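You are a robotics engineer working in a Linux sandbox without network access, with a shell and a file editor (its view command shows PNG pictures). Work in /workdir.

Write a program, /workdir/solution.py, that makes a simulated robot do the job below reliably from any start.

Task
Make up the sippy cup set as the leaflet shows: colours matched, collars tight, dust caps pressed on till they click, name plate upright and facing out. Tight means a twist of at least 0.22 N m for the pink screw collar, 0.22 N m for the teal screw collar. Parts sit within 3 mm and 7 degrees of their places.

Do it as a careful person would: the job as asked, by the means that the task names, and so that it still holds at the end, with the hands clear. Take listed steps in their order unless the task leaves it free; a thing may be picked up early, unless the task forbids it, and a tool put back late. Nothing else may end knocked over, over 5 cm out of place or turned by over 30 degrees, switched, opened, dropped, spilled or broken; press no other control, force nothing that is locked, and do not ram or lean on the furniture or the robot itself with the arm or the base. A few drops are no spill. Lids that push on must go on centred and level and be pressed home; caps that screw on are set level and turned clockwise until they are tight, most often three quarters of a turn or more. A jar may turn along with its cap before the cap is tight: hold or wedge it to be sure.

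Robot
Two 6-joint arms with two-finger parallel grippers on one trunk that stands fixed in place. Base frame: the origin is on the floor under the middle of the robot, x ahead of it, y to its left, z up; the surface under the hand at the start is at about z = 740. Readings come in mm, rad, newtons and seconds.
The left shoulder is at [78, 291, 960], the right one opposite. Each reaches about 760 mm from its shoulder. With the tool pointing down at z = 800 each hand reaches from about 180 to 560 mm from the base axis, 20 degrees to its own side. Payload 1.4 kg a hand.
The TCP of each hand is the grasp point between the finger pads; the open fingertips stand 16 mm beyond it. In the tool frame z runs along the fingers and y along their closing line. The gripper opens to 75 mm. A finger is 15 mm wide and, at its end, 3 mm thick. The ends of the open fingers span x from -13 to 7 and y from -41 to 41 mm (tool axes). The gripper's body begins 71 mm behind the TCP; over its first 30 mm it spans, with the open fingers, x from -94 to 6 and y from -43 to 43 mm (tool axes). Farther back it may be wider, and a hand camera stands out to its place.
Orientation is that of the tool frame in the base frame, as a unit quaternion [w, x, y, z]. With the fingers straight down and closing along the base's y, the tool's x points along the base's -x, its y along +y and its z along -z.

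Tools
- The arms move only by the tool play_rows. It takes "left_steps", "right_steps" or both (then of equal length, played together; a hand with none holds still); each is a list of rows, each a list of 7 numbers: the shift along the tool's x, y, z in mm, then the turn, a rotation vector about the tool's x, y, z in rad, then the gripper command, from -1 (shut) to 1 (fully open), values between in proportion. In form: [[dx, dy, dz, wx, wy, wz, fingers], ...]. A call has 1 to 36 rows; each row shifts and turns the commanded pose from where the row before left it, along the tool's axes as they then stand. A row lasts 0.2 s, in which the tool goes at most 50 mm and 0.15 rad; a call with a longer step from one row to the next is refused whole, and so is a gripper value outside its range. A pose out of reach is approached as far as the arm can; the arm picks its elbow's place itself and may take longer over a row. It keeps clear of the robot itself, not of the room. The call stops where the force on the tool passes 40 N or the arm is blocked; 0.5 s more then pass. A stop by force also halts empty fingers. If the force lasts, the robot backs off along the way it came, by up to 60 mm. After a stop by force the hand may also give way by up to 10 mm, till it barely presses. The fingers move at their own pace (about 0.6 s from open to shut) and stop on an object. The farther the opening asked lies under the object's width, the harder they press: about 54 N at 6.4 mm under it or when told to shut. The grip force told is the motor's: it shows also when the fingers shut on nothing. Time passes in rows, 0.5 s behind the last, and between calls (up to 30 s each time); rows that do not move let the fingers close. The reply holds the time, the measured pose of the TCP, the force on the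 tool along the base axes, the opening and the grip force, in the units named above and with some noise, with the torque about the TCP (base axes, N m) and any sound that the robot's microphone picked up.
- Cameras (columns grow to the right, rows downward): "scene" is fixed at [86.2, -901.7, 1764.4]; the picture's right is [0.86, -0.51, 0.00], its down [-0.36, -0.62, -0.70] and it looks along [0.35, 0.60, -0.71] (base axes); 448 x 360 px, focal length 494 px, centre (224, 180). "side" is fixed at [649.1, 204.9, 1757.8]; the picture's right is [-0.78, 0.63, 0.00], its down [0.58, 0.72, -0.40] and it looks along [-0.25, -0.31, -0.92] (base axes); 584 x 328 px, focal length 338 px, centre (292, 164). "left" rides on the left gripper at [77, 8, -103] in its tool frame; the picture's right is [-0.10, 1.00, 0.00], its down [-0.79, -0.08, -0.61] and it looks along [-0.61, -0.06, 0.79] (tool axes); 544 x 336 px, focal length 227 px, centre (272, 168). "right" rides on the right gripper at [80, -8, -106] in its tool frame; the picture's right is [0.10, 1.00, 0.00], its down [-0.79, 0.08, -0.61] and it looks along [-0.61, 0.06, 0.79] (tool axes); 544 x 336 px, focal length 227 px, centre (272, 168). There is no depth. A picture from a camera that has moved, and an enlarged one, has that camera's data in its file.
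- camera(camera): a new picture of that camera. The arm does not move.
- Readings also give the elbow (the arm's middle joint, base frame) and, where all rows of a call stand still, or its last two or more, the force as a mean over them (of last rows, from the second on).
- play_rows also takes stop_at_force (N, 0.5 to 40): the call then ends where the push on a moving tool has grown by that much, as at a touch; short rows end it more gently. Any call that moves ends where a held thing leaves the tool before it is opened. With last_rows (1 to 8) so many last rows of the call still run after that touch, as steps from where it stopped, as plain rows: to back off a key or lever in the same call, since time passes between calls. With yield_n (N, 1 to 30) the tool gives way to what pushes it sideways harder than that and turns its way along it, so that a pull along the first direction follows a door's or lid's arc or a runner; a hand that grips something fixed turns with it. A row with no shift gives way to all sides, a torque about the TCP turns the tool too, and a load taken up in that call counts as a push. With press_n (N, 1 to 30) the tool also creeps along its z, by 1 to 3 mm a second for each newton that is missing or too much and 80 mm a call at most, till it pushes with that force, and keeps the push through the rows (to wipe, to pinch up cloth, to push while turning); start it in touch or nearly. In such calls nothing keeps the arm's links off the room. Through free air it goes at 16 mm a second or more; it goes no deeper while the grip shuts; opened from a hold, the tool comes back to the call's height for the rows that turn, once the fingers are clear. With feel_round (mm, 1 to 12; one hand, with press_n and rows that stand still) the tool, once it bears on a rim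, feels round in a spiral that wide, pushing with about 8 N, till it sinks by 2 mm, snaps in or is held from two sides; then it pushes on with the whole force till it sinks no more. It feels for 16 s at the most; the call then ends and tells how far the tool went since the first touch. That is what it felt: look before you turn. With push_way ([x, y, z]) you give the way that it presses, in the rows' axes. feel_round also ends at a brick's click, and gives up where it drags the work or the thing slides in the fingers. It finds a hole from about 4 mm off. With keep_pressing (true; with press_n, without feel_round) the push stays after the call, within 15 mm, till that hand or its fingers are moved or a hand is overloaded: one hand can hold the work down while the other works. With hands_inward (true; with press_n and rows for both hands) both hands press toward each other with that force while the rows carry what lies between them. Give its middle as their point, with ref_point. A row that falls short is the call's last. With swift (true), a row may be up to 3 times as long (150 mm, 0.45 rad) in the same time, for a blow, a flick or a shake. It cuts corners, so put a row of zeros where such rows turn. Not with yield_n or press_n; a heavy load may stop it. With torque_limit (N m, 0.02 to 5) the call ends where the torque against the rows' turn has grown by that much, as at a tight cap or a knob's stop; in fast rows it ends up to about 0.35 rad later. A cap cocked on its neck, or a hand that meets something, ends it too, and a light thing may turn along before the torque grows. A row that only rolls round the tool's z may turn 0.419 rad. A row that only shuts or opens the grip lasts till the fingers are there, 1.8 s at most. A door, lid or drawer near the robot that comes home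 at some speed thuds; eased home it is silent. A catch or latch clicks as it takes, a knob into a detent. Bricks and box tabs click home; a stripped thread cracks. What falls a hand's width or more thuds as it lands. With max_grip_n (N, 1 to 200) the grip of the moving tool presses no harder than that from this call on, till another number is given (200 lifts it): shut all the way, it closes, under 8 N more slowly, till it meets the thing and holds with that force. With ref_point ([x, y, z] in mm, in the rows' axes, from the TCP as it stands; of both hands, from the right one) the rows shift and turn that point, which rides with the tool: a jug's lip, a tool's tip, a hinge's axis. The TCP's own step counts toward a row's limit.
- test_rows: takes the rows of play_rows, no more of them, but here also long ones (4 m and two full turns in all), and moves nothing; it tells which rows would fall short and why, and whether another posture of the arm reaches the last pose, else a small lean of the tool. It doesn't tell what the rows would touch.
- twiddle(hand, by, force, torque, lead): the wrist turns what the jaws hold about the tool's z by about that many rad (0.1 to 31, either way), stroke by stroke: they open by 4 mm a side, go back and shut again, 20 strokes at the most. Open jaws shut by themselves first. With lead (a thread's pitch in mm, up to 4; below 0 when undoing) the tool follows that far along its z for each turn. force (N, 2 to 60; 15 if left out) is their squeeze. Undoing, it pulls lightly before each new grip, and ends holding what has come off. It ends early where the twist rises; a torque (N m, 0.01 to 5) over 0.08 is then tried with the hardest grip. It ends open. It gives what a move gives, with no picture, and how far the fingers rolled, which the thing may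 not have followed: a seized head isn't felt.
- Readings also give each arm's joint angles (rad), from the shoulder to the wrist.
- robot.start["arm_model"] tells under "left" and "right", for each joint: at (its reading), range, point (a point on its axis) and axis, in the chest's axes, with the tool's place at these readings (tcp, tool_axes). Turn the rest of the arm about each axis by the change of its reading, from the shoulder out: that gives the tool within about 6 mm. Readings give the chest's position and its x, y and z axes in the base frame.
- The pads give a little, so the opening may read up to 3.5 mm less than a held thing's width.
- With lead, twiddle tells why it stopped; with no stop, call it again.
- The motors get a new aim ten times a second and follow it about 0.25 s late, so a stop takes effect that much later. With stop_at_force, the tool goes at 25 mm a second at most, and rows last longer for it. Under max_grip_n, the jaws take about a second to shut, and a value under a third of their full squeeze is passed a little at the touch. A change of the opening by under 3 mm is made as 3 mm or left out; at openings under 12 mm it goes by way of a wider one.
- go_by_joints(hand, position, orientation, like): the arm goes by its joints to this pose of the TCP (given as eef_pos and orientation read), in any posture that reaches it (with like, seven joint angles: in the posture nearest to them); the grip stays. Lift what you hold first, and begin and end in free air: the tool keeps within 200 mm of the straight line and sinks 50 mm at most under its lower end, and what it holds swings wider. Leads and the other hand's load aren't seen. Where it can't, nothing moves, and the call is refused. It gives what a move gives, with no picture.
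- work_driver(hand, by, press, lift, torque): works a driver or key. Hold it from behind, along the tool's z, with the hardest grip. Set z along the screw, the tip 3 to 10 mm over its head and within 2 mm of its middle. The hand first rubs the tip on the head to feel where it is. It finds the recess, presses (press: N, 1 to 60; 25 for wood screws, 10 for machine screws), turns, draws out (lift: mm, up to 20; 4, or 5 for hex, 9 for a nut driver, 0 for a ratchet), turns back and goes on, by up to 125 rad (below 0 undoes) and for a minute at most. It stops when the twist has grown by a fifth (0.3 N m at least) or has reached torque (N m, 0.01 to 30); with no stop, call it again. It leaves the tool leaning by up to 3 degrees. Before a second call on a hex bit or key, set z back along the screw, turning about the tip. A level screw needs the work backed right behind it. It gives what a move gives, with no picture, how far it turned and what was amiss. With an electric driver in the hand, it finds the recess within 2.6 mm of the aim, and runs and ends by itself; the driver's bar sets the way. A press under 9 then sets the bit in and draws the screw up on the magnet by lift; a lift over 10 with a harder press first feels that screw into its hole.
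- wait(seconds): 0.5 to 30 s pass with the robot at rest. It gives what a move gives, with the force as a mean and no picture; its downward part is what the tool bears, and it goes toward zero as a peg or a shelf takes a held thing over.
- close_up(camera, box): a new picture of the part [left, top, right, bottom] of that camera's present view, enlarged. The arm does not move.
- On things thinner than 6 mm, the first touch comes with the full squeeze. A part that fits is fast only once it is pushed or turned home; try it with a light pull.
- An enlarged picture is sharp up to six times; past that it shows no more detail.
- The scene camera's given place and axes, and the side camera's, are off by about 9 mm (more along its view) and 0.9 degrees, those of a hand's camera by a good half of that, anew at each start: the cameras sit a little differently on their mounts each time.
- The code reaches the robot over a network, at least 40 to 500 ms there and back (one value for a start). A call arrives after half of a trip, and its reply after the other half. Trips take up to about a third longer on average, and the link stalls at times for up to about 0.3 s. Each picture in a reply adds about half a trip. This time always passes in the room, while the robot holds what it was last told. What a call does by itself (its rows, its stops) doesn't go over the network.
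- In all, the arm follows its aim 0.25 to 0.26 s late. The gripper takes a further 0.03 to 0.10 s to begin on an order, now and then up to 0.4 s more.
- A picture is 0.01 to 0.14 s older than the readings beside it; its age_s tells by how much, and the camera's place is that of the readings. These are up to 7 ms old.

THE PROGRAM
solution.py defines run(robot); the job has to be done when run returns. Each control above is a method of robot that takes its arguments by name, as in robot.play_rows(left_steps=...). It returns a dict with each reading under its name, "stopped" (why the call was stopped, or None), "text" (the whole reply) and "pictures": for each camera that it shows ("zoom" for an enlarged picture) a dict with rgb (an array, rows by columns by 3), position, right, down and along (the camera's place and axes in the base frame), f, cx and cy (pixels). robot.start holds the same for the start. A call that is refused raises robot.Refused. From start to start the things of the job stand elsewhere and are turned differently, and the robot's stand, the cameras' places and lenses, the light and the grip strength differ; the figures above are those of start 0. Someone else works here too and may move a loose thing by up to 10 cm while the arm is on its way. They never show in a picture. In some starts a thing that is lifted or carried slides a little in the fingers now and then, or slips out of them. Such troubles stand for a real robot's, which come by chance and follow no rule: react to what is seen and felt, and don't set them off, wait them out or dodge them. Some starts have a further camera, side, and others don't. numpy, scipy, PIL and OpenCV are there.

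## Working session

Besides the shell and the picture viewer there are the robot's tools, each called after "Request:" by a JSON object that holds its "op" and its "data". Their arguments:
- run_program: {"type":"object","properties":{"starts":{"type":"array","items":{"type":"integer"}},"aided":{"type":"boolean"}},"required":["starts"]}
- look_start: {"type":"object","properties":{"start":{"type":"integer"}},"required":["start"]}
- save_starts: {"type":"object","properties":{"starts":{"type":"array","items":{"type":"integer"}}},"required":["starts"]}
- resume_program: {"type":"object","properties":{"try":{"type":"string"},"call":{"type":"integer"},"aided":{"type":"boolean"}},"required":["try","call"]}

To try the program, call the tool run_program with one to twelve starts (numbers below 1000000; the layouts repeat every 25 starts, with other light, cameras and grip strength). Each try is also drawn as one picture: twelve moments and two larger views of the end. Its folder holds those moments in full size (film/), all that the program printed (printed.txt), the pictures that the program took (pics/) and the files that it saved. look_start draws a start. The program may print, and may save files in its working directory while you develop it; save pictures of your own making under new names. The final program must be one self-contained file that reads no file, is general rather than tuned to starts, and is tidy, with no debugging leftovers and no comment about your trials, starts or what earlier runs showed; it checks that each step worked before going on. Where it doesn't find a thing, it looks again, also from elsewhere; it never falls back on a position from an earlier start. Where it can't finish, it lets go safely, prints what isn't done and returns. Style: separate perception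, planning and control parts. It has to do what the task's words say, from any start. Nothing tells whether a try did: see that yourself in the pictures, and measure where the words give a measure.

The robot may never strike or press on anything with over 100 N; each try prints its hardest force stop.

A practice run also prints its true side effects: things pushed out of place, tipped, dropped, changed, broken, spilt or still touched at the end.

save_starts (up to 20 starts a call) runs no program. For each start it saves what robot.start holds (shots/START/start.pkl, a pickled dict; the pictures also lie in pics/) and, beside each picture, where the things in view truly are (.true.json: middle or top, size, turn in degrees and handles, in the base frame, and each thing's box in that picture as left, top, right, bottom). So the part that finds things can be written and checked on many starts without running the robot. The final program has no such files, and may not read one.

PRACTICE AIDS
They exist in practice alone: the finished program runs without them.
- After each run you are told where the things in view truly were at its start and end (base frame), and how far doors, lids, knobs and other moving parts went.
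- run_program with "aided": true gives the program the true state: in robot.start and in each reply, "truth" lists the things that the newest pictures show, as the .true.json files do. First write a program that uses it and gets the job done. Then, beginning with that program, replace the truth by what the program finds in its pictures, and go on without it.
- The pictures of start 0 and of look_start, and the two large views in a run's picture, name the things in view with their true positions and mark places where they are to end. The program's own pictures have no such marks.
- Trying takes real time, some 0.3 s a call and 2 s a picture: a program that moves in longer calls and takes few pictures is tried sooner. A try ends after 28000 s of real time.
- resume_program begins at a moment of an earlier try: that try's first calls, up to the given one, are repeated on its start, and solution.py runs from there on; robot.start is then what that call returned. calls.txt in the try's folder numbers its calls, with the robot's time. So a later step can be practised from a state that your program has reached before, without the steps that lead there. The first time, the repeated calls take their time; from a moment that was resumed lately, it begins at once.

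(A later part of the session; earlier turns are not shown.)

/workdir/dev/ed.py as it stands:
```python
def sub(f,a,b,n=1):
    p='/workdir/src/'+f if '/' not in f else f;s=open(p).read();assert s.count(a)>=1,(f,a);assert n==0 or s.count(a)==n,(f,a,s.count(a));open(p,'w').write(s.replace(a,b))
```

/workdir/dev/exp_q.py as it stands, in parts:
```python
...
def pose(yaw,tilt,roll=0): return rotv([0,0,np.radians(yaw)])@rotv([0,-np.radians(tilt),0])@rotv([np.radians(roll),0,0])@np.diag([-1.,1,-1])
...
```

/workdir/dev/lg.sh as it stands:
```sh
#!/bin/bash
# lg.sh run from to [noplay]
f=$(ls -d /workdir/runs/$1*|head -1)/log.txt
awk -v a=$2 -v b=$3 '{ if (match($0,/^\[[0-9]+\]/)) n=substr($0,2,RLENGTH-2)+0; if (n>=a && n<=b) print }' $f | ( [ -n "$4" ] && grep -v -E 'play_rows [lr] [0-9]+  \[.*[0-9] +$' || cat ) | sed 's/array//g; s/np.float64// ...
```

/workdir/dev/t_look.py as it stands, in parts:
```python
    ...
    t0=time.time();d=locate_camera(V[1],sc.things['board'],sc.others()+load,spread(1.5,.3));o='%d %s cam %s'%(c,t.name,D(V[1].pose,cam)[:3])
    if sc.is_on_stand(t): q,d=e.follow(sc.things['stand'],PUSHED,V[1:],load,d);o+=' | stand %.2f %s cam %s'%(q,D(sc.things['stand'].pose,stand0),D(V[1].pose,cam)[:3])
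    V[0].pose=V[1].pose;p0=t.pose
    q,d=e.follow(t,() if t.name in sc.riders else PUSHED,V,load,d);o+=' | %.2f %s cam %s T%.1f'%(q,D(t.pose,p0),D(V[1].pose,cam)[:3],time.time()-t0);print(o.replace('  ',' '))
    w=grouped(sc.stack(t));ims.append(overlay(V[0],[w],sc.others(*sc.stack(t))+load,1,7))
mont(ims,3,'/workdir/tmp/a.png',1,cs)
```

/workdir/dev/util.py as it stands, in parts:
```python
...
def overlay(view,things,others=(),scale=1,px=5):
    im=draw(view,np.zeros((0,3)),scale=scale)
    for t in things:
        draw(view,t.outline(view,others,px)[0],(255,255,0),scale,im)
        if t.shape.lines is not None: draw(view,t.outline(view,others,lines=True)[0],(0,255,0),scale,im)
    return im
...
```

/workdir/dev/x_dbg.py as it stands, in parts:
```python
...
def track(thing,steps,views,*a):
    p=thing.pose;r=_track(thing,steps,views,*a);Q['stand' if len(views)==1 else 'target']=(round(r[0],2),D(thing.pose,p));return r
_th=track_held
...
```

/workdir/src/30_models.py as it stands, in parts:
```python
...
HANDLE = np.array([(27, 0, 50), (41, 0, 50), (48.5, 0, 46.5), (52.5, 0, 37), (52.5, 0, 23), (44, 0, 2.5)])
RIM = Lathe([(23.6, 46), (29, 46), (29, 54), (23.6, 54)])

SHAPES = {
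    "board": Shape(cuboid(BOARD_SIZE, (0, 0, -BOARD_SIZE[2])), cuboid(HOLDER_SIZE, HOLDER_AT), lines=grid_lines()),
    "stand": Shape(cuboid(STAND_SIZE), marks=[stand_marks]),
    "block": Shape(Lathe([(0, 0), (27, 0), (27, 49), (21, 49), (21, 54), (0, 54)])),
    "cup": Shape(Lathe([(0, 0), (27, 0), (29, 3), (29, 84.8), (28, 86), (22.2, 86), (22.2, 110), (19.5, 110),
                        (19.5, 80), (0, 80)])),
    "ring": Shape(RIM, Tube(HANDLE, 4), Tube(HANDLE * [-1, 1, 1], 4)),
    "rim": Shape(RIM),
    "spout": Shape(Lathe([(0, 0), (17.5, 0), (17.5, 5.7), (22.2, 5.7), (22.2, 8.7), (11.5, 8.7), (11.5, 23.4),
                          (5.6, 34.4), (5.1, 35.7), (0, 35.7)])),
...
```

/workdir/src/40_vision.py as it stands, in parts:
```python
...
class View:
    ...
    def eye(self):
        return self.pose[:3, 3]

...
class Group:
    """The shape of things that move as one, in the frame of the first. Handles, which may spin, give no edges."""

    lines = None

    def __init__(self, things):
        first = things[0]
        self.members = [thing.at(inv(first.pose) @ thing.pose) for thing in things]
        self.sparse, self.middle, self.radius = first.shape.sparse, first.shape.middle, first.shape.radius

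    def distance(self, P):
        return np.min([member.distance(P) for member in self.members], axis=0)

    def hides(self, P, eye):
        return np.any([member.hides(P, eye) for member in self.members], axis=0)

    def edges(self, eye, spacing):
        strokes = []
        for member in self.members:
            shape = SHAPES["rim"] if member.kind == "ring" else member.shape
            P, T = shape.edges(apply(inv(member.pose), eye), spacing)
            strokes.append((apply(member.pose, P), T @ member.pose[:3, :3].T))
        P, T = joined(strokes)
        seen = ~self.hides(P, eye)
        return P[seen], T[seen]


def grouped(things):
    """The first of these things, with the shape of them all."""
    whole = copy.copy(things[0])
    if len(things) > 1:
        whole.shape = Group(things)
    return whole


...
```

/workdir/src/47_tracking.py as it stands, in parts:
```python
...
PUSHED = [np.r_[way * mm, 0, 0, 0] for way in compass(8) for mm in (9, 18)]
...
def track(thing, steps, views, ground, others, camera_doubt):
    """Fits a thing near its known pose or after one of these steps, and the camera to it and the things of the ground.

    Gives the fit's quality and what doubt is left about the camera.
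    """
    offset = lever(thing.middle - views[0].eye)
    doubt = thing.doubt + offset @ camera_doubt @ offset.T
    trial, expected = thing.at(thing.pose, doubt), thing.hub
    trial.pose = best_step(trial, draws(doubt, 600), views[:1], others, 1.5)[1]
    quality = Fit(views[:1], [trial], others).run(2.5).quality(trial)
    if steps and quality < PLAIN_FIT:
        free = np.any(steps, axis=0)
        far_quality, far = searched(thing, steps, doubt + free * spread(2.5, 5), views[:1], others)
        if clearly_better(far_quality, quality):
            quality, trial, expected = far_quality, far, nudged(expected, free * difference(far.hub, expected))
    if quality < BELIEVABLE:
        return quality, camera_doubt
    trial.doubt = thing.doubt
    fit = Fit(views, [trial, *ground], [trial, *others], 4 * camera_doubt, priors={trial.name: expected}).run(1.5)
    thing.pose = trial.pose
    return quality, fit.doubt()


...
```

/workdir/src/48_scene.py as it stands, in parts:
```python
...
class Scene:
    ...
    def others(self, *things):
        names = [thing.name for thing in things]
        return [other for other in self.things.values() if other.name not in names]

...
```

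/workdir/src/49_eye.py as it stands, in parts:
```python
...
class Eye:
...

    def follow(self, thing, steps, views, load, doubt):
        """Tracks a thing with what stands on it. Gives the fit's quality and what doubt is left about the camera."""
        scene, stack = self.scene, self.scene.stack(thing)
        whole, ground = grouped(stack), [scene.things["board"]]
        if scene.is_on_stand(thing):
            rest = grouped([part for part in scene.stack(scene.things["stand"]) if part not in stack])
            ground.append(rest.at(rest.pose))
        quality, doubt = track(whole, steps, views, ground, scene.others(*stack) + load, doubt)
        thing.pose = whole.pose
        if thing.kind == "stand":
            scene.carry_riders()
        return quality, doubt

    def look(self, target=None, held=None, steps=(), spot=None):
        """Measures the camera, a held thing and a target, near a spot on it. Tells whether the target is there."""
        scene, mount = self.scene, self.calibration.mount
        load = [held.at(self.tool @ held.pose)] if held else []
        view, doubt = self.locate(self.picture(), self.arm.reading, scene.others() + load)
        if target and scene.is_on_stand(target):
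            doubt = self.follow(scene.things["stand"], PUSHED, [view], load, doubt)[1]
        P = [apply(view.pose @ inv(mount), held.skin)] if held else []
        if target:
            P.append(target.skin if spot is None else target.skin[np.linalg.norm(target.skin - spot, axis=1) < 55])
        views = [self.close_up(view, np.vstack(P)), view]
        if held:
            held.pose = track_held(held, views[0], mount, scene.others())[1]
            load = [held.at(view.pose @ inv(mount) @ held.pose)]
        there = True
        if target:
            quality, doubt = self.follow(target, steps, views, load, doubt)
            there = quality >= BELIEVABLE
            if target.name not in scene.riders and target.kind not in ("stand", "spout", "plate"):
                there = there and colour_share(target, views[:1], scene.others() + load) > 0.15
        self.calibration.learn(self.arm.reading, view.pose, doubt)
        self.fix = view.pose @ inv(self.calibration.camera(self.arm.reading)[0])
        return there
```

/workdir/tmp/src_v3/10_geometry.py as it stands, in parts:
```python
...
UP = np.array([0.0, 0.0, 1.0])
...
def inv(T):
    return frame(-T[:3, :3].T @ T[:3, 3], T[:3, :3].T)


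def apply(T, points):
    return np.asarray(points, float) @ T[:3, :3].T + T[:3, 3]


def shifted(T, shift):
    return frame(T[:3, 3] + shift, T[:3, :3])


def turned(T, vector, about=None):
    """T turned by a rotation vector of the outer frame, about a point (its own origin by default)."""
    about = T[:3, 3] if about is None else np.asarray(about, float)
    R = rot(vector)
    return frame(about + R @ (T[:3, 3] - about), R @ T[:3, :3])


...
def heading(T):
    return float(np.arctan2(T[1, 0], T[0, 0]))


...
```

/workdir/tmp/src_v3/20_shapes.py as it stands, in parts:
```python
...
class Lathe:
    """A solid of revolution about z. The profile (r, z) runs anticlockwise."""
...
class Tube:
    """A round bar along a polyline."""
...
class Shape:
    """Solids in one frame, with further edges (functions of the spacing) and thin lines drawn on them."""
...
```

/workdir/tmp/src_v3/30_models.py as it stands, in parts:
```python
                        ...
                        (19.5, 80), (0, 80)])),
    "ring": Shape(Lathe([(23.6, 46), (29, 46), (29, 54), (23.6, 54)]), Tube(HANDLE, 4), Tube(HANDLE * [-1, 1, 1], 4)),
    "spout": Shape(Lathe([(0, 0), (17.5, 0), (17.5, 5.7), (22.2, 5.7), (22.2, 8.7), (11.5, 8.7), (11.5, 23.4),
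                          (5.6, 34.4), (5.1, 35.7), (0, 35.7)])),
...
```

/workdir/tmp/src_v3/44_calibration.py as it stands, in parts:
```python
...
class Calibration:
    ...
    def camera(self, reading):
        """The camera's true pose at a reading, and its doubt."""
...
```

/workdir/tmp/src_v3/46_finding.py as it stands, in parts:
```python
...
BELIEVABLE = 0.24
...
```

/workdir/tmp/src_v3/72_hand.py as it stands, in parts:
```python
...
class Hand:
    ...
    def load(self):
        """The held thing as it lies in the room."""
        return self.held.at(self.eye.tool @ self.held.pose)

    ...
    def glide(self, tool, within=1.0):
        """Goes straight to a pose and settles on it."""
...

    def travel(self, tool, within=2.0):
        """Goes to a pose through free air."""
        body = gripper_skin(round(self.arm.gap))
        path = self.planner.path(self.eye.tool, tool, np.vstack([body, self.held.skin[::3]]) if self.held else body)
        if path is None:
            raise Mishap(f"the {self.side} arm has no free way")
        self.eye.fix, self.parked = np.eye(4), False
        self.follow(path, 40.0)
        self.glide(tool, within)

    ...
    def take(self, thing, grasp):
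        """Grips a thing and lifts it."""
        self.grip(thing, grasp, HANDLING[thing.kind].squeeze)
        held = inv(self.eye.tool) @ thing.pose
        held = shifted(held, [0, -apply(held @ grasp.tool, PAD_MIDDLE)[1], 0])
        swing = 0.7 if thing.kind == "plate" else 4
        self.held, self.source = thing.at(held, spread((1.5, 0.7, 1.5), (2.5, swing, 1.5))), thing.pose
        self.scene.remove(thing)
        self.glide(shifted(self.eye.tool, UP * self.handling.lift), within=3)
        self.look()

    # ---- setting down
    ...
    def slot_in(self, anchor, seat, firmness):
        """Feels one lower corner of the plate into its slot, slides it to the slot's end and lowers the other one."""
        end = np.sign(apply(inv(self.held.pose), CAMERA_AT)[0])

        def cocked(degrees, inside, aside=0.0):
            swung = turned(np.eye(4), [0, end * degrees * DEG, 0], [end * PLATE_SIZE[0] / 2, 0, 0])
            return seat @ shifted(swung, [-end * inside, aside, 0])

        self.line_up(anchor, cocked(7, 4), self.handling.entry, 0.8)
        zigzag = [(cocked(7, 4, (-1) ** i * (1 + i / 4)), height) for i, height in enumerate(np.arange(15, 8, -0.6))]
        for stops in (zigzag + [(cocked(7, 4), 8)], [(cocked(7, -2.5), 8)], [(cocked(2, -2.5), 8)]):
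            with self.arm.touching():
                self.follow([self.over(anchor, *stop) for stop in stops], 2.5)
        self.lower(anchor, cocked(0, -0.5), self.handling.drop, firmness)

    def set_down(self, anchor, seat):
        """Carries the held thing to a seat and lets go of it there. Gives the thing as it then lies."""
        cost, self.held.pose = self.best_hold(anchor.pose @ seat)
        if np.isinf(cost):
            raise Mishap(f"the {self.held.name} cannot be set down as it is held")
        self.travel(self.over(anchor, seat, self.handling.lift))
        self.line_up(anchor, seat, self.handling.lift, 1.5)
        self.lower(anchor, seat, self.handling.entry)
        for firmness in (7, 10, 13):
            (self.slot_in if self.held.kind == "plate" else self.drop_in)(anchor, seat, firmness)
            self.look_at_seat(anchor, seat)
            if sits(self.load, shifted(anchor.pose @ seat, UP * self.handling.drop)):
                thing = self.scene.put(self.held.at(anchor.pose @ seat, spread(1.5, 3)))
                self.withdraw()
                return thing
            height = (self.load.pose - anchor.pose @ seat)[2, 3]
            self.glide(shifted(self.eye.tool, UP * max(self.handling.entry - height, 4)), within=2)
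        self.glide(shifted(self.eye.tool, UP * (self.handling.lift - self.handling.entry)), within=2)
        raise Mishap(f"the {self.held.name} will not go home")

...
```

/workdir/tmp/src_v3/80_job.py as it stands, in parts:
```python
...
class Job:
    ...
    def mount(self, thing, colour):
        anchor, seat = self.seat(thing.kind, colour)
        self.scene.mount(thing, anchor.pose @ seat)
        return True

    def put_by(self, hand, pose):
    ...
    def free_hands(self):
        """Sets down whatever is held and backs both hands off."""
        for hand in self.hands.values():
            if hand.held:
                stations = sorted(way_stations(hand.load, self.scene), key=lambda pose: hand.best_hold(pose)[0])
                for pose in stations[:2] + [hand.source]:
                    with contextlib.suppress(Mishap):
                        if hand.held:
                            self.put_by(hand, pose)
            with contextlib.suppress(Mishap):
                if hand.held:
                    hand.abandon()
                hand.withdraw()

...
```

View /workdir/tmp/a.png

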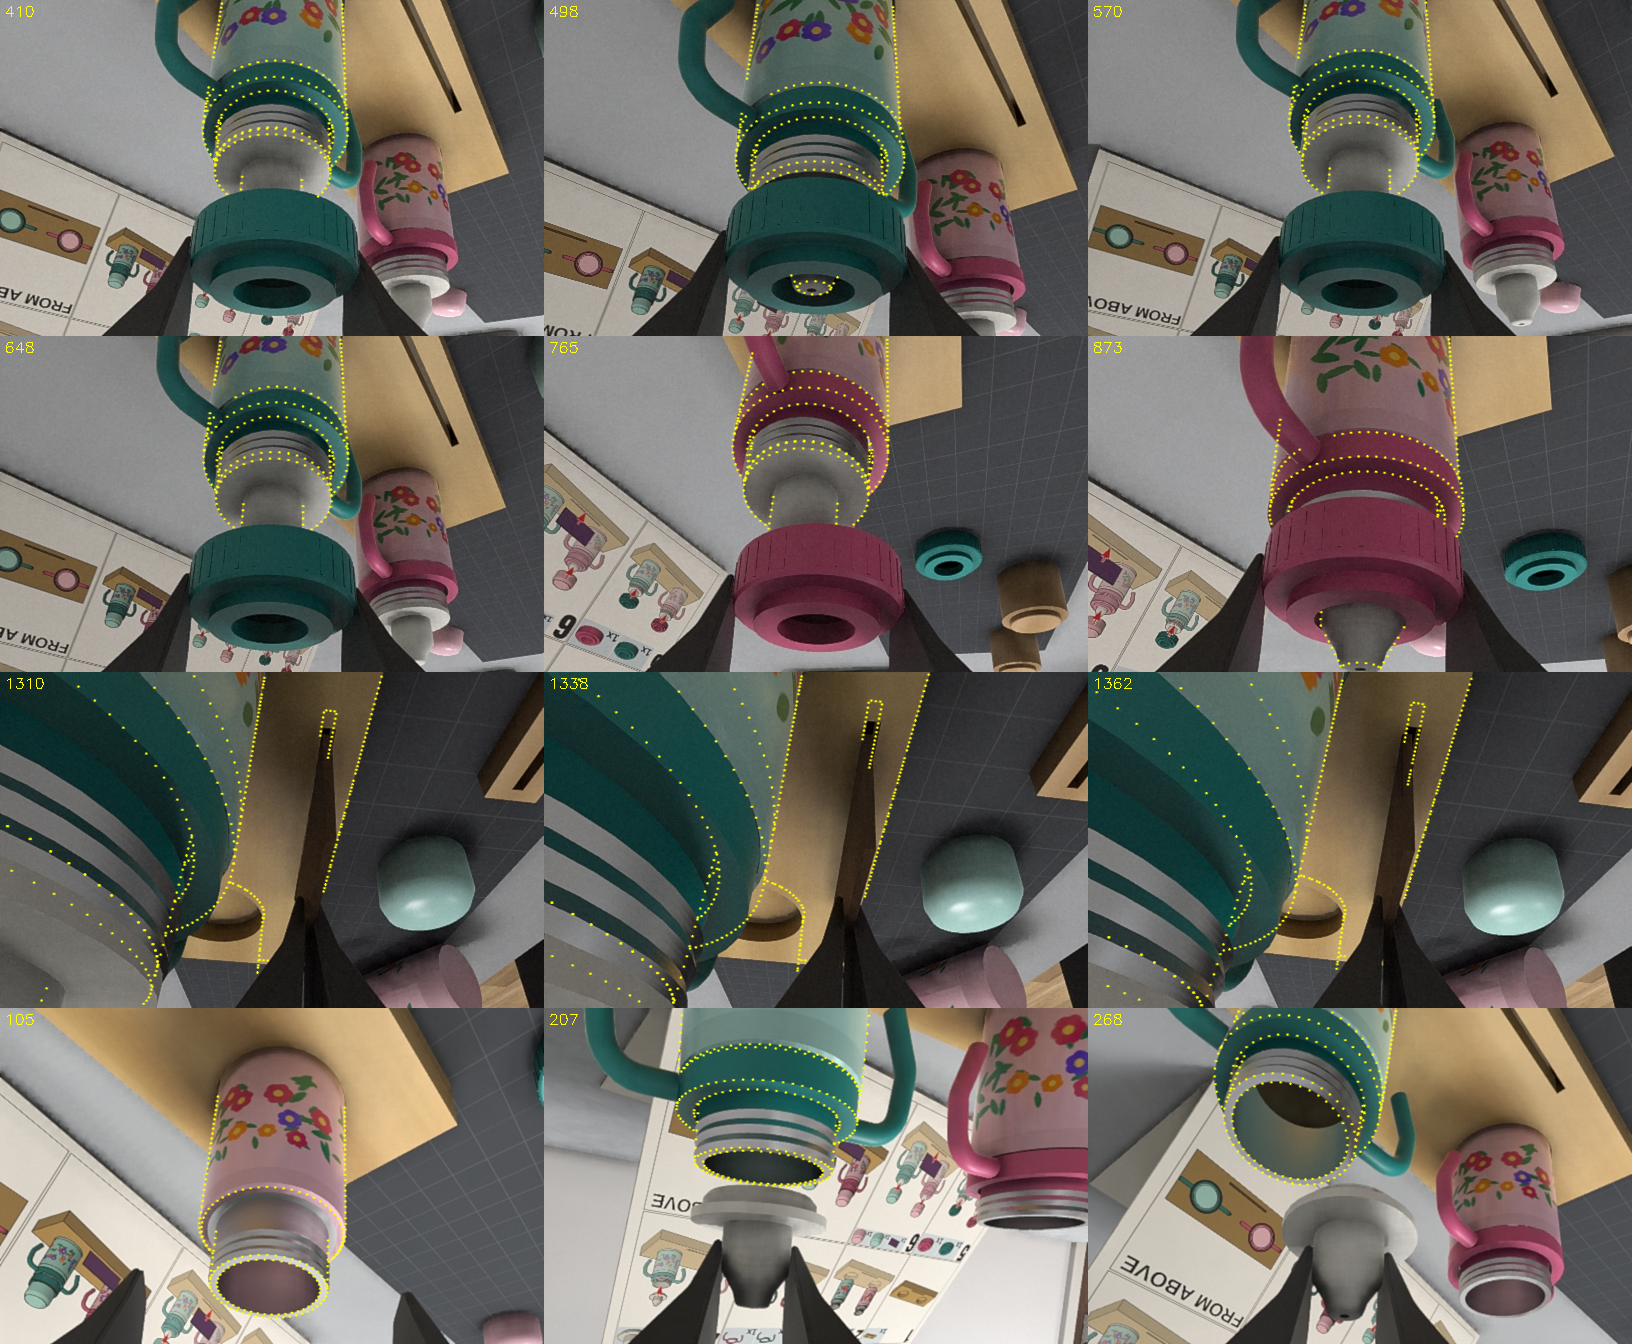

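```bash
cd /workdir/dev; python3 - <<'E'
from ed import sub
sub('30_models.py','''RIM = Lathe([(23.6, 46), (29, 46), (29, 54), (23.6, 54)])
''','')
sub('30_models.py','''    "ring": Shape(RIM, Tube(HANDLE, 4), Tube(HANDLE * [-1, 1, 1], 4)),
    "rim": Shape(RIM),
''','''    "ring": Shape(Lathe([(23.6, 46), (29, 46), (29, 54), (23.6, 54)]), Tube(HANDLE, 4), Tube(HANDLE * [-1, 1, 1], 4)),
''')
sub('40_vision.py','''Handles, which may spin, give no edges."""''','''Rings, which sit loosely, give no edges."""''')
sub('40_vision.py','''        strokes = []
        for member in self.members:
            shape = SHAPES["rim"] if member.kind == "ring" else member.shape
            P, T = shape.edges(apply(inv(member.pose), eye), spacing)
            strokes.append((apply(member.pose, P), T @ member.pose[:3, :3].T))
''','''        strokes = []
        for member in self.members:
            if member.kind != "ring":
                P, T = member.shape.edges(apply(inv(member.pose), eye), spacing)
                strokes.append((apply(member.pose, P), T @ member.pose[:3, :3].T))
''')
sub('49_eye.py','''    def follow(self, thing, steps, views, load, doubt):
        """Tracks a thing with what stands on it. Gives the fit's quality and what doubt is left about the camera."""
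        scene, stack = self.scene, self.scene.stack(thing)
''','''    def follow(self, stack, steps, views, load, doubt):
        """Tracks a thing, with others that stand on it. Gives the fit's quality and the camera's doubt."""
        scene, thing = self.scene, stack[0]
''')
sub('49_eye.py','''self.follow(scene.things["stand"], PUSHED''','''self.follow(scene.stack(scene.things["stand"]), PUSHED''')
sub('49_eye.py','''            quality, doubt = self.follow(target, steps, views, load, doubt)
''','''            stack = scene.stack(target) if target.kind == "cup" else [target]
            quality, doubt = self.follow(stack, steps, views, load, doubt)
''')
sub('/workdir/dev/t_look.py',"e.follow(sc.things['stand'],","e.follow(sc.stack(sc.things['stand']),")
sub('/workdir/dev/t_look.py',"e.follow(t,","e.follow(sc.stack(t) if t.kind=='cup' else [t],")
sub('/workdir/dev/t_look.py',"w=grouped(sc.stack(t));ims.append(overlay(V[0],[w],sc.others(*sc.stack(t))+load,1,7))","k=sc.stack(t) if t.kind=='cup' else [t];w=grouped(k);ims.append(overlay(V[0],[w],sc.others(*k)+load,1,7))")
E
export OMP_NUM_THREADS=1 OPENBLAS_NUM_THREADS=1; python3 t_look.py 021_start18 207,268,331,395;  python3 t_look.py 021_start0 410,498,570,648,765,873,1310,1338,1362
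```

```text
207 teal cup cam [-0.2 -0.2 -0.2] | stand 0.51 [-0.8 -0.9 -0. -0. -0. -0.3] cam [ 0.1 -0.8 -0.1] | 0.51 [-0.3 -0.3 0.  0. -0. -0. ] cam [ 0.2 -1.1 -0.3] T0.7
268 teal cup cam [-0.  0.1 0. ] | stand 0.52 [-1.  0.  0.  0. -0. -0.4] cam [ 0.5 0.1 -0.1] | 0.66 [ 0.8 0.8 0.1 0.  0. -0. ] cam [ 0.4 0.3 -0.6] T0.7
331 teal cup cam [ 0. -0.1 -0.1] | stand 0.52 [-1. -0.  0.  0. -0. -0.4] cam [ 0.6 -0.1 -0.1] | 0.71 [1. 0.8 0.1 0. 0. 0. ] cam [ 0.6 0. -0.6] T0.6
395 teal cup cam [-0.1 0. -0. ] | stand 0.55 [-0.9 -0.4 0.  0. -0. -0.3] cam [ 1.1 -0.2 0.3] | 0.58 [ 0.8 0.8 0.1 -0.  0.  0. ] cam [ 0.5 -0.1 -0.9] T0.3
410 teal cup cam [ 0.2 -0.2 0.2] | stand 0.42 [-0.4 -1.1 0.  0.  0.  0.1] cam [ 0.2 -0.1 0.5] | 0.41 [ 0.2 -1. -0.1 0. -0.  0. ] cam [ 0.5 -0.8 0.6] T0.8
498 teal cup cam [ 0.2 0.1 -0. ] | stand 0.43 [-0.7 0.2 0. -0.  0.  0.1] cam [-0.9 0.4 -0.6] | 0.49 [ 0.9 0.1 0.1 -0.1 0. -0. ] cam [-0.8 0.2 0.1] T0.9
570 teal cup cam [ 0.1 0.3 -0.2] | stand 0.43 [-0.4 0.6 -0. -0.  0.  0.5] cam [-0.6 0.3 0.2] | 0.47 [ 0.4 -0.1 0.1 -0.1 0. -0. ] cam [-0.2 0.1 0.8] T0.8
648 teal cup cam [0.2 0.1 0.1] | stand 0.42 [-0.5 -1.  0.  0.  0.  0.1] cam [-0.  0.3 0.4] | 0.36 [ 0.3 -0.8 -0.1 0. -0. -0. ] cam [ 0.1 -0.3 0.7] T0.8
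765 pink cup cam [0.2 0. 0. ] | stand 0.41 [-0.5 -0.4 0.  0.  0. -0.3] cam [0.2 0.3 0.4] | 0.28 [-0.5 -1.6 -0.1 0.1 -0.  0. ] cam [0.4 0.2 0.3] T0.8
873 pink cup cam [ 0.2 0.2 -0.2] | stand 0.45 [-0.4 -0.1 0.  0.  0. -0.2] cam [-0.8 0.2 -0. ] | 0.28 [ 0.9 0.2 -0. -0. -0.1 -0. ] cam [-0.4 0.3 0. ] T1.2
1310 stand cam [ 0.  0. -0.2] | 0.61 [ 0.5 0.7 -0.  0. -0.  0.2] cam [0.1 0.1 0.6] T0.1
1338 stand cam [-0.1 0.1 -0.2] | 0.57 [ 0.4 0.3 0. -0.  0.  0. ] cam [-0.1 0.2 -0.4] T0.1
1362 stand cam [-0.1 -1.3 -0.5] | 0.66 [ 0.5 0.3 0. -0.  0.  0.1] cam [ 0.2 -1.2 -0.4] T0.1
```

```bash
cd /workdir; W=200 dev/lg.sh 021_start18 154 190 noplay | tail -22;  W=200 dev/lg.sh 021_start7 389 466 noplay | grep -v -E 'travel|withdraw'
```

```text
[154] > travel 'right' [331.2 138.3 844 ]
[157] look r dtool [-1.3 1.1 1.5] | pink ring 0.59 [-0.1 -0 0.1 0.2 0.4 0.2] [319.6 164.5 739.5]
[160] look r dtool [1.7 -0.8 -0.1] | pink ring 0.54 [-0.1 0.1 -0.2 -0.1 0.1 0.2] [319.5 164.6 739.4]
[163] r 3 {'max_grip_n': 18} [315 171 807.9] F [1.5 0.1 2 ] M [-0.06 0.03 -0.02] gap 57.2 14.4 
[167] look r dtool [-0.3 -0.2 -1 ] | held 0.49 [0.2 -0.2 -0.4 0.1 0.2 -0.2]
[167] > set_down 'pink cup' [487.2 -342.5 801.9]
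[167] > travel 'right' [482.9 -340.1 893.1]
[169] > line_up 32 1.5
[171] look r dtool [0.9 -2.1 -0.2] | pink cup 0.6 [-0.5 0.1 -0 -0 0 -0 ] [486.9 -342.7 761.3] | stand 0.72 [0.2 -0.4 0.1] | held 0.55 [0.3 -0 -0.2 -0.8 -0.4 -1.5]
[171] > lower 27  'miss' [-0.9 1.1 -3.9 -0  0.4 -1.3]
[173] > line_up 27 0.8
[175] look r dtool [-0.2 0.4 0.1] | pink cup 0.61 [-0.6 0.2 -0 0 0 -0 ] [486.7 -342.4 761.3] | stand 0.67 [0.1 0.3 0 ] | held 0.54 [-0 -0 0 0 -0 -0.]
[175] > lower 4.0 7 'miss' [-0.4 0.3 -22.5 0.2 0.3 0.1]
[185] look r dtool [0.3 0.6 0.4] | pink cup 0.63 [-0.3 0.5 0.1 -0 0 -0 ] [487 -342 761.4] | stand 0.67 [-0.2 0.1 -0.1] | held 0.39 [-0.2 0 0 0 -0.3 0 ]
[185] sits pink ring True [-0.4 0.2 -0.2 -0.3 -0.1 0.1]
[185] > withdraw right
[189] look r dtool [-0.2 0.1 -0.4] | pink ring 0.44 [0.4 -0.6 0.6 -0.2 -0.2 0.7] [487.3 -342.7 802.5]
[189] sits pink ring True [0.4 -0.6 0.6 -0.2 -0.2 0.7]
[189] DONE ring pink clock 271.2
[189] STEP spout teal
[189] > approach 'right' 'teal spout' 11.6 56 0 0 [435.8 167.1 747.2] 22
[190] > travel 'right' [421.5 140  819.5]
[389] look r dtool [-0.1 -0.4 0.6] | pink spout 0.66 [-0.2 -0.5 0.4 0.2 -0.1 0 ] [503.3 -259.4 866.1]
[389] sits pink spout True [-0.2 -0.5 0.4 0.2 -0.1 0 ]
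[389] DONE spout pink clock 573.0
[389] STEP screw_on teal
[389] > approach 'right' 'teal collar' 2.5 28 0 0 [386.5 -178.7 749 ] 0
[393] look r dtool [-0.9 -0.2 -0.3] | teal collar 0.64 [-0.2 -0 0.1 0.1 -0 -0 ] [386.3 -178.7 749.1]
[398] look r dtool [-0.5 0.8 -0.2] | teal collar 0.68 [-0.1 -0.1 0.1 0.1 -0 -0 ] [386.2 -178.8 749.2]
[400] r 3 {'max_grip_n': 25} [368.2 -171.3 773.2] F [-0.1 0.8 0.2] M [0.01 0.06 0.04] gap 53.6 22.4 
[404] look r dtool [-0.7 1 0.1] | held 0.72 [-0.2 0.3 0.2 -0 -0 -0 ]
[404] > set_down 'teal cup' [499.9 -395.1 866.6]
[406] > line_up 38 1.5
[408] look r dtool [0 -1.3 -0.4] | teal cup 0.45 [0.4 -0.2 0.1 0 0 0 ] [500.3 -395.2 761.2] | stand 0.72 [-0 -0 -0.2] | held 0.75 [1.2 0.1 3.1 -0.7 -2.5 -0.9]
[413] look r dtool [-0 0.4 0.5] | teal cup 0.46 [0.3 -0.3 0.1 0 0 0 ] [500.2 -395.3 761.2] | stand 0.66 [-0.1 -0 0.1] | held 0.71 [-0 -0 -0 0.1 -0 -0 ]
[413] > lower 11  'miss' [0.6 -0.7 -26.7 -0  0.1 0.1]
[422] > line_up 11 0.8
[424] look r dtool [0.2 1.1 -0.1] | teal cup 0.5 [0.1 0.2 0.1 -0 0 0 ] [500.2 -394.9 761.2] | stand 0.74 [0.1 -0.1 0 ] | held 0.74 [0.1 0 -0.1 -0 0.2 0 ]
[427] look r dtool [-0.2 -0.1 0.2] | teal cup 0.53 [0.1 0 0 -0 0 -0 ] [500.2 -395 761.2] | stand 0.71 [0 0 0.] | held 0.76 [-0 -0 -0 0 0 -0.]
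[427] > lower 0.3 7 'miss' [0.6 0  -10.3 0.2 -0.1 -0.2]
[433] look r dtool [0.2 0.2 0.9] | teal cup 0.49 [1.5 1.2 0 -0 -0 -0 ] [501.7 -393.8 761.1] | stand 0.7 [-0 0.1 0 ] | held 0.64 [-0 -0 0 0 0 -0.]
[433] sits teal collar True [-1 -1.4 0.6 -0.2 -0.1 -0 ]
[437] look r dtool [0.3 0.2 -0.9] | teal collar 0.6 [-0.8 -1.8 1 0 -0.1 0 ] [500.5 -395.7 867.7]
[437] sits teal collar True [-0.8 -1.8 1 0 -0.1 0 ]
[437] > screw 'teal collar' 2.5 21 0 0 150 0
[437] > approach 'right' 'teal collar' 2.5 21 0 0 [499.8 -395.1 866.6] 0
[441] look r dtool [-0.5 -0.2 -0.6] | teal collar 0.62 [0.6 -0.5 0.5 0.1 0.1 0 ] [500.6 -395.5 867.2] | stand 0.67 [0.2 0.2 0 ]
[444] look r dtool [0.5 0.3 1 ] | teal collar 0.6 [0.8 -0.6 0.8 0.1 0.1 0 ] [500.9 -395.6 867.4] | stand 0.64 [0.1 -0 0.1]
[451] r 3 {'max_grip_n': 45} [490.7 -390.5 889.6] F [-3.8 1 0.2] M [0.0 -0.02 -0.02] gap 54.3 44.1 
[452] r 2 {'torque_limit': 0.6} [490.8 -389.8 888.7] F [1.6 -0.6 5.5] M [-0.03 0.04 0.02] gap 54.3 43.8 
[453] r 2 {'torque_limit': 0.6} [490 -390.4 888.1] F [4 -2.8 11.4] M [0.0 0.29 0.03] gap 54.3 43.5 
[454] r 3 {'torque_limit': 0.6} [490 -389.3 888.4] F [3.7 -2.9 10.6] M [0.06 0.31 0.07] gap 54.3 43.6 
[454] twist 10 0.09 run 0.09 
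[455] r 3 {'torque_limit': 0.6} [490.2 -388.9 888.2] F [2 -2 13.3] M [-0.01 0.13 0.09] gap 54.1 43.8 
[455] twist 20 0.10 run 0.09 
[456] r 3 {'torque_limit': 0.6} [490.1 -388.3 888.3] F [1.8 -1.4 11.5] M [0.01 0.11 0.04] gap 54.1 43.1 
[456] twist 30 0.05 run 0.09 
[457] r 3 {'torque_limit': 0.6} [490.6 -387.8 888.3] F [0.7 -0.7 13 ] M [0.04 0.05 0.06] gap 54.1 43.2 
[457] twist 40 0.06 run 0.08 
[458] r 3 {'torque_limit': 0.6} [490.5 -387.1 888.5] F [0.1 0.5 13.2] M [0.11 0.07 0.08] gap 54.1 43.5 
[458] twist 50 0.08 run 0.08 
[459] r 3 {'torque_limit': 0.6} [490.4 -387.4 888.3] F [-5.2 1.7 11 ] M [-0.01 0.05 0.08] gap 54.1 42.7 
[459] twist 60 0.06 run 0.07 
[460] r 3 {'torque_limit': 0.6} [490.9 -386.4 888.5] F [0.6 -0.3 14.3] M [0.07 0.12 0.07] gap 54.1 42.5 
[460] twist 70 0.07 run 0.07 
[461] r 3 {'torque_limit': 0.6} [491.3 -386.4 888.3] F [-0.6 0.5 14.6] M [0.06 0.15 0.09] gap 54.1 43.1 
[461] twist 80 0.09 run 0.07 
[462] r 3 {'torque_limit': 0.6} [492.1 -386.4 888.1] F [-6.2 0.8 12.6] M [0.05 0.04 0.1] gap 54.1 42.8 
[462] twist 90 0.10 run 0.08 
[463] r 3 {'torque_limit': 0.6} [492.5 -385.1 887.9] F [-6.3 0.7 12.6] M [0.01 0.06 0.11] gap 54.1 42.9 
[463] twist 100 0.12 run 0.08 
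[464] r 3 {'torque_limit': 0.6} [493.6 -384.5 887.6] F [0.3 0.9 16.3] M [0.15 0.1 0.1] gap 54.1 43.1 
[464] twist 110 0.10 run 0.09 
[465] r 3 {'torque_limit': 0.6} [494.5 -385.3 887.7] F [-5.6 1.2 10.9] M [-0.07 0.02 0.07] gap 54.1 43.1 
[465] twist 120 0.08 run 0.08 
[466] r 3 {'torque_limit': 0.6} [494.5 -385.1 887.3] F [2.3 1.5 14.6] M [0.02 0.16 0.15] gap 54.1 43.0 
[466] MISHAP can't multiply sequence by non-int of type 'numpy.bool'
```

```bash
cd /workdir/dev; python3 - <<'E'
from ed import sub
sub('49_eye.py','''            there = quality >= BELIEVABLE
''','''            there = quality >= BELIEVABLE * (0.7 if target.name in scene.riders else 1)
''')
sub('47_tracking.py','''    if quality < BELIEVABLE:
        return quality, camera_doubt
''','''    if quality < 0.7 * BELIEVABLE:
        return quality, camera_doubt
''')
sub('72_hand.py','''        self.glide(shifted(self.eye.tool, UP * self.handling.lift), within=3)
        self.look()
''','''        self.rise(self.handling.lift)
        self.look()
''')
sub('72_hand.py','''    def travel(self, tool, within=2.0):''','''    def rise(self, height):
        self.glide(shifted(self.eye.tool, UP * height), within=2.5)

    def travel(self, tool, within=2.0):''')
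sub('72_hand.py','''            height = (self.load.pose - anchor.pose @ seat)[2, 3]
            self.glide(shifted(self.eye.tool, UP * max(self.handling.entry - height, 4)), within=2)
        self.glide(shifted(self.eye.tool, UP * (self.handling.lift - self.handling.entry)), within=2)
''','''            self.rise(max(self.handling.entry - (self.load.pose - anchor.pose @ seat)[2, 3], 4))
''')
sub('72_hand.py','''[(cocked(7, -2.5), 8)], [(cocked(2, -2.5), 8)]):''','''[(cocked(7, -5), 8)], [(cocked(1, -5), 8)]):''')
sub('72_hand.py','''cocked(0, -0.5), self.handling.drop''','''cocked(0, -2), self.handling.drop''')
sub('80_job.py','''            if hand.held:
                stations =''','''            if hand.held:
                with contextlib.suppress(Mishap):
                    hand.rise(hand.handling.lift)
            if hand.held:
                stations =''')
sub('80_job.py','''        self.scene.mount(thing, anchor.pose @ seat)
        return True
''','''        spin = heading(thing.pose) - heading(anchor.pose) if thing.kind == "ring" else 0
        self.scene.mount(thing, turned(anchor.pose @ seat, UP * spin))
        return True
''')
sub('/workdir/dev/x_dbg.py',"Q['stand' if len(views)==1 else 'target']","Q['stand' if len(views)==1 else 'target']")
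E
cd ..; python3 dev/build.py 99 dev/x_dbg.py
```

```text
2490 lines
```

Request:
{"op": "run_program", "data": {"starts": [0,8,7,18,1], "aided": true}}

```text
start 0: the program ran to its end; ended at 1609 s after 1262 calls; force stops 0; side effects: none; picture: runs/022_start0/film.png
truly, at the start (base frame, mm): bamboo gift stand middle [486.0, -315.0, 762.0], turned -90.0 degrees; pink sippy cup middle [460.0, -123.0, 804.0], turned -122.0 degrees; pink handle ring middle [311.0, 226.0, 770.0], turned 11.0 degrees; drinking spout middle [428.0, 285.0, 758.0], turned 126.0 degrees; teal sippy cup middle [493.0, -25.0, 804.0], turned -90.0 degrees; teal handle ring middle [373.0, 39.0, 779.0], turned -90.0 degrees; drinking spout middle [562.0, 231.0, 762.0], turned -21.0 degrees; name plate middle [365.0, -385.0, 772.0], turned -90.0 degrees; pink screw collar middle [373.0, -80.0, 759.0], turned 90.0 degrees; pink dust cap middle [558.0, 89.0, 763.0], turned 143.0 degrees; teal screw collar middle [351.0, -151.0, 759.0], turned 4.0 degrees; teal dust cap middle [377.0, -276.0, 766.0], turned 78.0 degrees; wooden block middle [373.0, 187.0, 776.0], turned -90.0 degrees; wooden block middle [373.0, 39.0, 776.0], turned -90.0 degrees; black kit board middle [435.0, -115.0, 751.0], turned -90.0 degrees
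truly, at the end (base frame, mm): bamboo gift stand middle [491.0, -315.0, 762.0], turned -90.0 degrees; pink sippy cup middle [499.0, -247.0, 816.0], turned 46.0 degrees; pink handle ring middle [499.0, -247.0, 829.0], turned 92.0 degrees; drinking spout middle [498.0, -383.0, 883.0], turned 71.0 degrees; teal sippy cup middle [498.0, -383.0, 816.0], turned -67.0 degrees; teal handle ring middle [498.0, -383.0, 829.0], turned -88.0 degrees; drinking spout middle [499.0, -247.0, 883.0], turned 97.0 degrees; name plate middle [450.0, -316.0, 784.0], turned -90.0 degrees; pink screw collar middle [499.0, -247.0, 871.0], turned 69.0 degrees; pink dust cap middle [499.0, -247.0, 894.0], turned 161.0 degrees; teal screw collar middle [498.0, -383.0, 871.0], turned 163.0 degrees; teal dust cap middle [498.0, -383.0, 894.0], turned 69.0 degrees; wooden block middle [374.0, 187.0, 776.0], turned -90.0 degrees
Taking stock: the teal cup is not where it should be.
The sippy cup set is made up.

start 8: the program ran to its end; ended at 1622 s after 1167 calls; force stops 0; side effects: none; picture: runs/022_start8/film.png
truly, at the start (base frame, mm): bamboo gift stand middle [477.0, -361.0, 762.0], turned 91.0 degrees; pink sippy cup middle [404.0, -154.0, 804.0], turned -88.0 degrees; pink handle ring middle [277.0, 231.0, 770.0], turned 122.0 degrees; drinking spout middle [417.0, 155.0, 767.0], turned -7.0 degrees; teal sippy cup middle [443.0, -75.0, 804.0], turned -90.0 degrees; teal handle ring middle [323.0, -11.0, 779.0], turned -90.0 degrees; drinking spout middle [484.0, 241.0, 758.0], turned -33.0 degrees; name plate middle [315.0, -435.0, 772.0], turned -90.0 degrees; pink screw collar middle [499.0, -178.0, 759.0], turned 149.0 degrees; pink dust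 cap middle [421.0, 15.0, 766.0], turned -79.0 degrees; teal screw collar middle [323.0, -220.0, 759.0], turned 90.0 degrees; teal dust cap middle [328.0, -334.0, 766.0], turned 132.0 degrees; wooden block middle [323.0, 137.0, 776.0], turned -90.0 degrees; wooden block middle [323.0, -11.0, 776.0], turned -90.0 degrees; black kit board middle [385.0, -165.0, 751.0], turned -90.0 degrees
truly, at the end (base frame, mm): bamboo gift stand middle [481.0, -362.0, 762.0], turned 91.0 degrees; pink sippy cup middle [475.0, -431.0, 816.0], turned -77.0 degrees; pink handle ring middle [475.0, -431.0, 829.0], turned 90.0 degrees; drinking spout middle [475.0, -431.0, 883.0], turned 9.0 degrees; teal sippy cup middle [473.0, -295.0, 816.0], turned -136.0 degrees; teal handle ring middle [472.0, -295.0, 829.0], turned -90.0 degrees; name plate middle [316.0, -435.0, 772.0], turned -90.0 degrees; pink screw collar middle [475.0, -431.0, 871.0], turned 38.0 degrees; pink dust cap middle [475.0, -431.0, 894.0], turned -137.0 degrees; teal screw collar middle [473.0, -295.0, 871.0], turned -86.0 degrees; teal dust cap middle [473.0, -295.0, 894.0], turned 125.0 degrees; black kit board middle [386.0, -165.0, 751.0], turned -90.0 degrees; wooden block middle [324.0, 137.0, 776.0], turned -90.0 degrees; towel basket middle [585.0, 440.0, 775.0], turned -90.0 degrees; dishtowel middle [612.0, 427.0, 765.0], its own corners [[616.0, 556.0, 745.0], [543.0, 418.0, 747.0], [672.0, 311.0, 745.0], [676.0, 440.0, 761.0]], 22% lying open
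Taking stock: the right arm has no free way.
Taking stock: the plate lies differently.
Taking stock: the right arm has no free way.
Taking stock: the right arm has no free way.
Taking stock: the right arm has no free way.
Not done: put the name plate into its slot.

start 7: the program ran to its end; ended at 2478 s after 1673 calls; force stops 0; side effects: none; picture: runs/022_start7/film.png
truly, at the start (base frame, mm): bamboo gift stand middle [486.0, -315.0, 762.0], turned -90.0 degrees; pink sippy cup middle [464.0, -109.0, 804.0], turned 42.0 degrees; pink handle ring middle [405.0, 290.0, 766.0], turned 174.0 degrees; drinking spout middle [565.0, 206.0, 759.0], turned -2.0 degrees; teal sippy cup middle [493.0, -25.0, 804.0], turned -90.0 degrees; teal handle ring middle [373.0, 39.0, 779.0], turned -90.0 degrees; drinking spout middle [569.0, 270.0, 758.0], turned -86.0 degrees; name plate middle [365.0, -385.0, 772.0], turned -90.0 degrees; pink screw collar middle [373.0, -80.0, 759.0], turned 90.0 degrees; pink dust cap middle [451.0, 87.0, 766.0], turned -163.0 degrees; teal screw collar middle [373.0, -170.0, 759.0], turned 90.0 degrees; teal dust cap middle [303.0, -352.0, 762.0], turned -31.0 degrees; wooden block middle [373.0, 187.0, 776.0], turned -90.0 degrees; wooden block middle [373.0, 39.0, 776.0], turned -90.0 degrees; black kit board middle [435.0, -115.0, 751.0], turned -90.0 degrees; sippy cup leaflet middle [721.0, -82.0, 873.0], turned -84.0 degrees
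truly, at the end (base frame, mm): bamboo gift stand middle [484.0, -314.0, 762.0], turned -91.0 degrees; pink sippy cup middle [492.0, -247.0, 816.0], turned -17.0 degrees; pink handle ring middle [493.0, -246.0, 829.0], turned 88.0 degrees; drinking spout middle [490.0, -382.0, 883.0], turned 92.0 degrees; teal sippy cup middle [490.0, -382.0, 816.0], turned 89.0 degrees; teal handle ring middle [490.0, -382.0, 829.0], turned 105.0 degrees; name plate middle [391.0, -380.0, 758.0], turned 90.0 degrees; pink screw collar middle [492.0, -247.0, 871.0], turned -155.0 degrees; pink dust cap middle [492.0, -247.0, 894.0], turned 136.0 degrees; teal screw collar middle [490.0, -382.0, 871.0], turned 51.0 degrees; teal dust cap middle [294.0, -352.0, 757.0], turned -25.0 degrees; wooden block middle [374.0, 189.0, 776.0], turned -91.0 degrees
Taking stock: the plate lies differently.
Taking stock: the fingers missed the plate.
Taking stock: the fingers missed the plate.
Taking stock: the plate lies differently.
Taking stock: the fingers missed the plate.
Taking stock: the right arm falls short.
Taking stock: the right arm falls short.
Taking stock: the right arm falls short.
Taking stock: the right arm falls short.
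Taking stock: the right arm falls short.
Taking stock: the pink cap is not where it should be.
Not done: put the name plate into its slot; press on the teal dust cap; leave the teal handles along the stand.

start 18: the program ran to its end; ended at 1335 s after 1056 calls; force stops 0; side effects: none; picture: runs/022_start18/film.png
truly, at the start (base frame, mm): bamboo gift stand middle [486.0, -415.0, 762.0], turned -90.0 degrees; pink sippy cup middle [493.0, -215.0, 804.0], turned -90.0 degrees; pink handle ring middle [325.0, 159.0, 766.0], turned -123.0 degrees; drinking spout middle [440.0, 168.0, 763.0], turned -76.0 degrees; teal sippy cup middle [493.0, -125.0, 804.0], turned -90.0 degrees; teal handle ring middle [373.0, -61.0, 779.0], turned -90.0 degrees; drinking spout middle [562.0, 160.0, 762.0], turned -48.0 degrees; name plate middle [365.0, -485.0, 772.0], turned -90.0 degrees; pink screw collar middle [373.0, -180.0, 759.0], turned 90.0 degrees; pink dust cap middle [487.0, -22.0, 766.0], turned -133.0 degrees; teal screw collar middle [373.0, -270.0, 759.0], turned 90.0 degrees; teal dust cap middle [333.0, -373.0, 766.0], turned 139.0 degrees; wooden block middle [373.0, 87.0, 776.0], turned -90.0 degrees; wooden block middle [373.0, -61.0, 776.0], turned -90.0 degrees; black kit board middle [435.0, -215.0, 751.0], turned -90.0 degrees; sippy cup leaflet middle [731.0, -306.0, 873.0], turned -100.0 degrees
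truly, at the end (base frame, mm): bamboo gift stand middle [491.0, -415.0, 762.0], turned -90.0 degrees; pink sippy cup middle [498.0, -346.0, 816.0], turned -108.0 degrees; pink handle ring middle [499.0, -347.0, 829.0], turned 93.0 degrees; drinking spout middle [499.0, -482.0, 883.0], turned 9.0 degrees; teal sippy cup middle [499.0, -482.0, 816.0], turned 67.0 degrees; teal handle ring middle [499.0, -483.0, 829.0], turned 90.0 degrees; drinking spout middle [499.0, -346.0, 883.0], turned -118.0 degrees; name plate middle [451.0, -414.0, 784.0], turned -90.0 degrees; pink screw collar middle [498.0, -346.0, 871.0], turned -125.0 degrees; pink dust cap middle [498.0, -346.0, 894.0], turned -180.0 degrees; teal screw collar middle [499.0, -482.0, 871.0], turned 53.0 degrees; teal dust cap middle [499.0, -482.0, 894.0], turned 126.0 degrees; black kit board middle [436.0, -215.0, 751.0], turned -90.0 degrees; wooden block middle [374.0, 87.0, 776.0], turned -90.0 degrees
The sippy cup set is made up.

start 1: the program ran to its end; ended at 2060 s after 1262 calls; force stops 1, the hardest at 40 N; side effects: none; picture: runs/022_start1/film.png
truly, at the start (base frame, mm): bamboo gift stand middle [536.0, -265.0, 762.0], turned -90.0 degrees; pink sippy cup middle [543.0, -65.0, 804.0], turned -90.0 degrees; pink handle ring middle [408.0, 269.0, 761.0], turned 15.0 degrees; drinking spout middle [606.0, 311.0, 763.0], turned 58.0 degrees; teal sippy cup middle [543.0, 25.0, 804.0], turned -90.0 degrees; teal handle ring middle [423.0, 89.0, 779.0], turned -90.0 degrees; drinking spout middle [637.0, 176.0, 758.0], turned 133.0 degrees; name plate middle [415.0, -335.0, 772.0], turned -90.0 degrees; pink screw collar middle [445.0, -40.0, 759.0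], turned -60.0 degrees; pink dust cap middle [543.0, 110.0, 766.0], turned 90.0 degrees; teal screw collar middle [389.0, -139.0, 759.0], turned 31.0 degrees; teal dust cap middle [350.0, -303.0, 761.0], turned 154.0 degrees; wooden block middle [423.0, 89.0, 776.0], turned -90.0 degrees; wooden block middle [423.0, 237.0, 776.0], turned -90.0 degrees; black kit board middle [485.0, -65.0, 751.0], turned -90.0 degrees
truly, at the end (base frame, mm): bamboo gift stand middle [543.0, -263.0, 762.0], turned -90.0 degrees; pink sippy cup middle [551.0, -195.0, 816.0], turned -130.0 degrees; pink handle ring middle [551.0, -195.0, 829.0], turned 93.0 degrees; drinking spout middle [551.0, -194.0, 883.0], turned 3.0 degrees; teal sippy cup middle [550.0, -331.0, 816.0], turned 72.0 degrees; teal handle ring middle [550.0, -332.0, 829.0], turned 93.0 degrees; drinking spout middle [551.0, -331.0, 883.0], turned -116.0 degrees; name plate middle [501.0, -263.0, 784.0], turned -90.0 degrees; pink screw collar middle [551.0, -195.0, 871.0], turned 65.0 degrees; pink dust cap middle [551.0, -195.0, 894.0], turned 110.0 degrees; teal screw collar middle [550.0, -331.0, 871.0], turned 10.0 degrees; teal dust cap middle [550.0, -331.0, 894.0], turned 146.0 degrees; wooden block middle [424.0, 237.0, 776.0], turned -90.0 degrees; wooden block middle [424.0, 89.0, 776.0], turned -90.0 degrees
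Taking stock: the right arm was stopped: stopped in row 7 (right hand): the force on the tool passed its limit at 40 N (the readings are from after the stop); the commanded pose is now the measured one.
The sippy cup set is made up.
```

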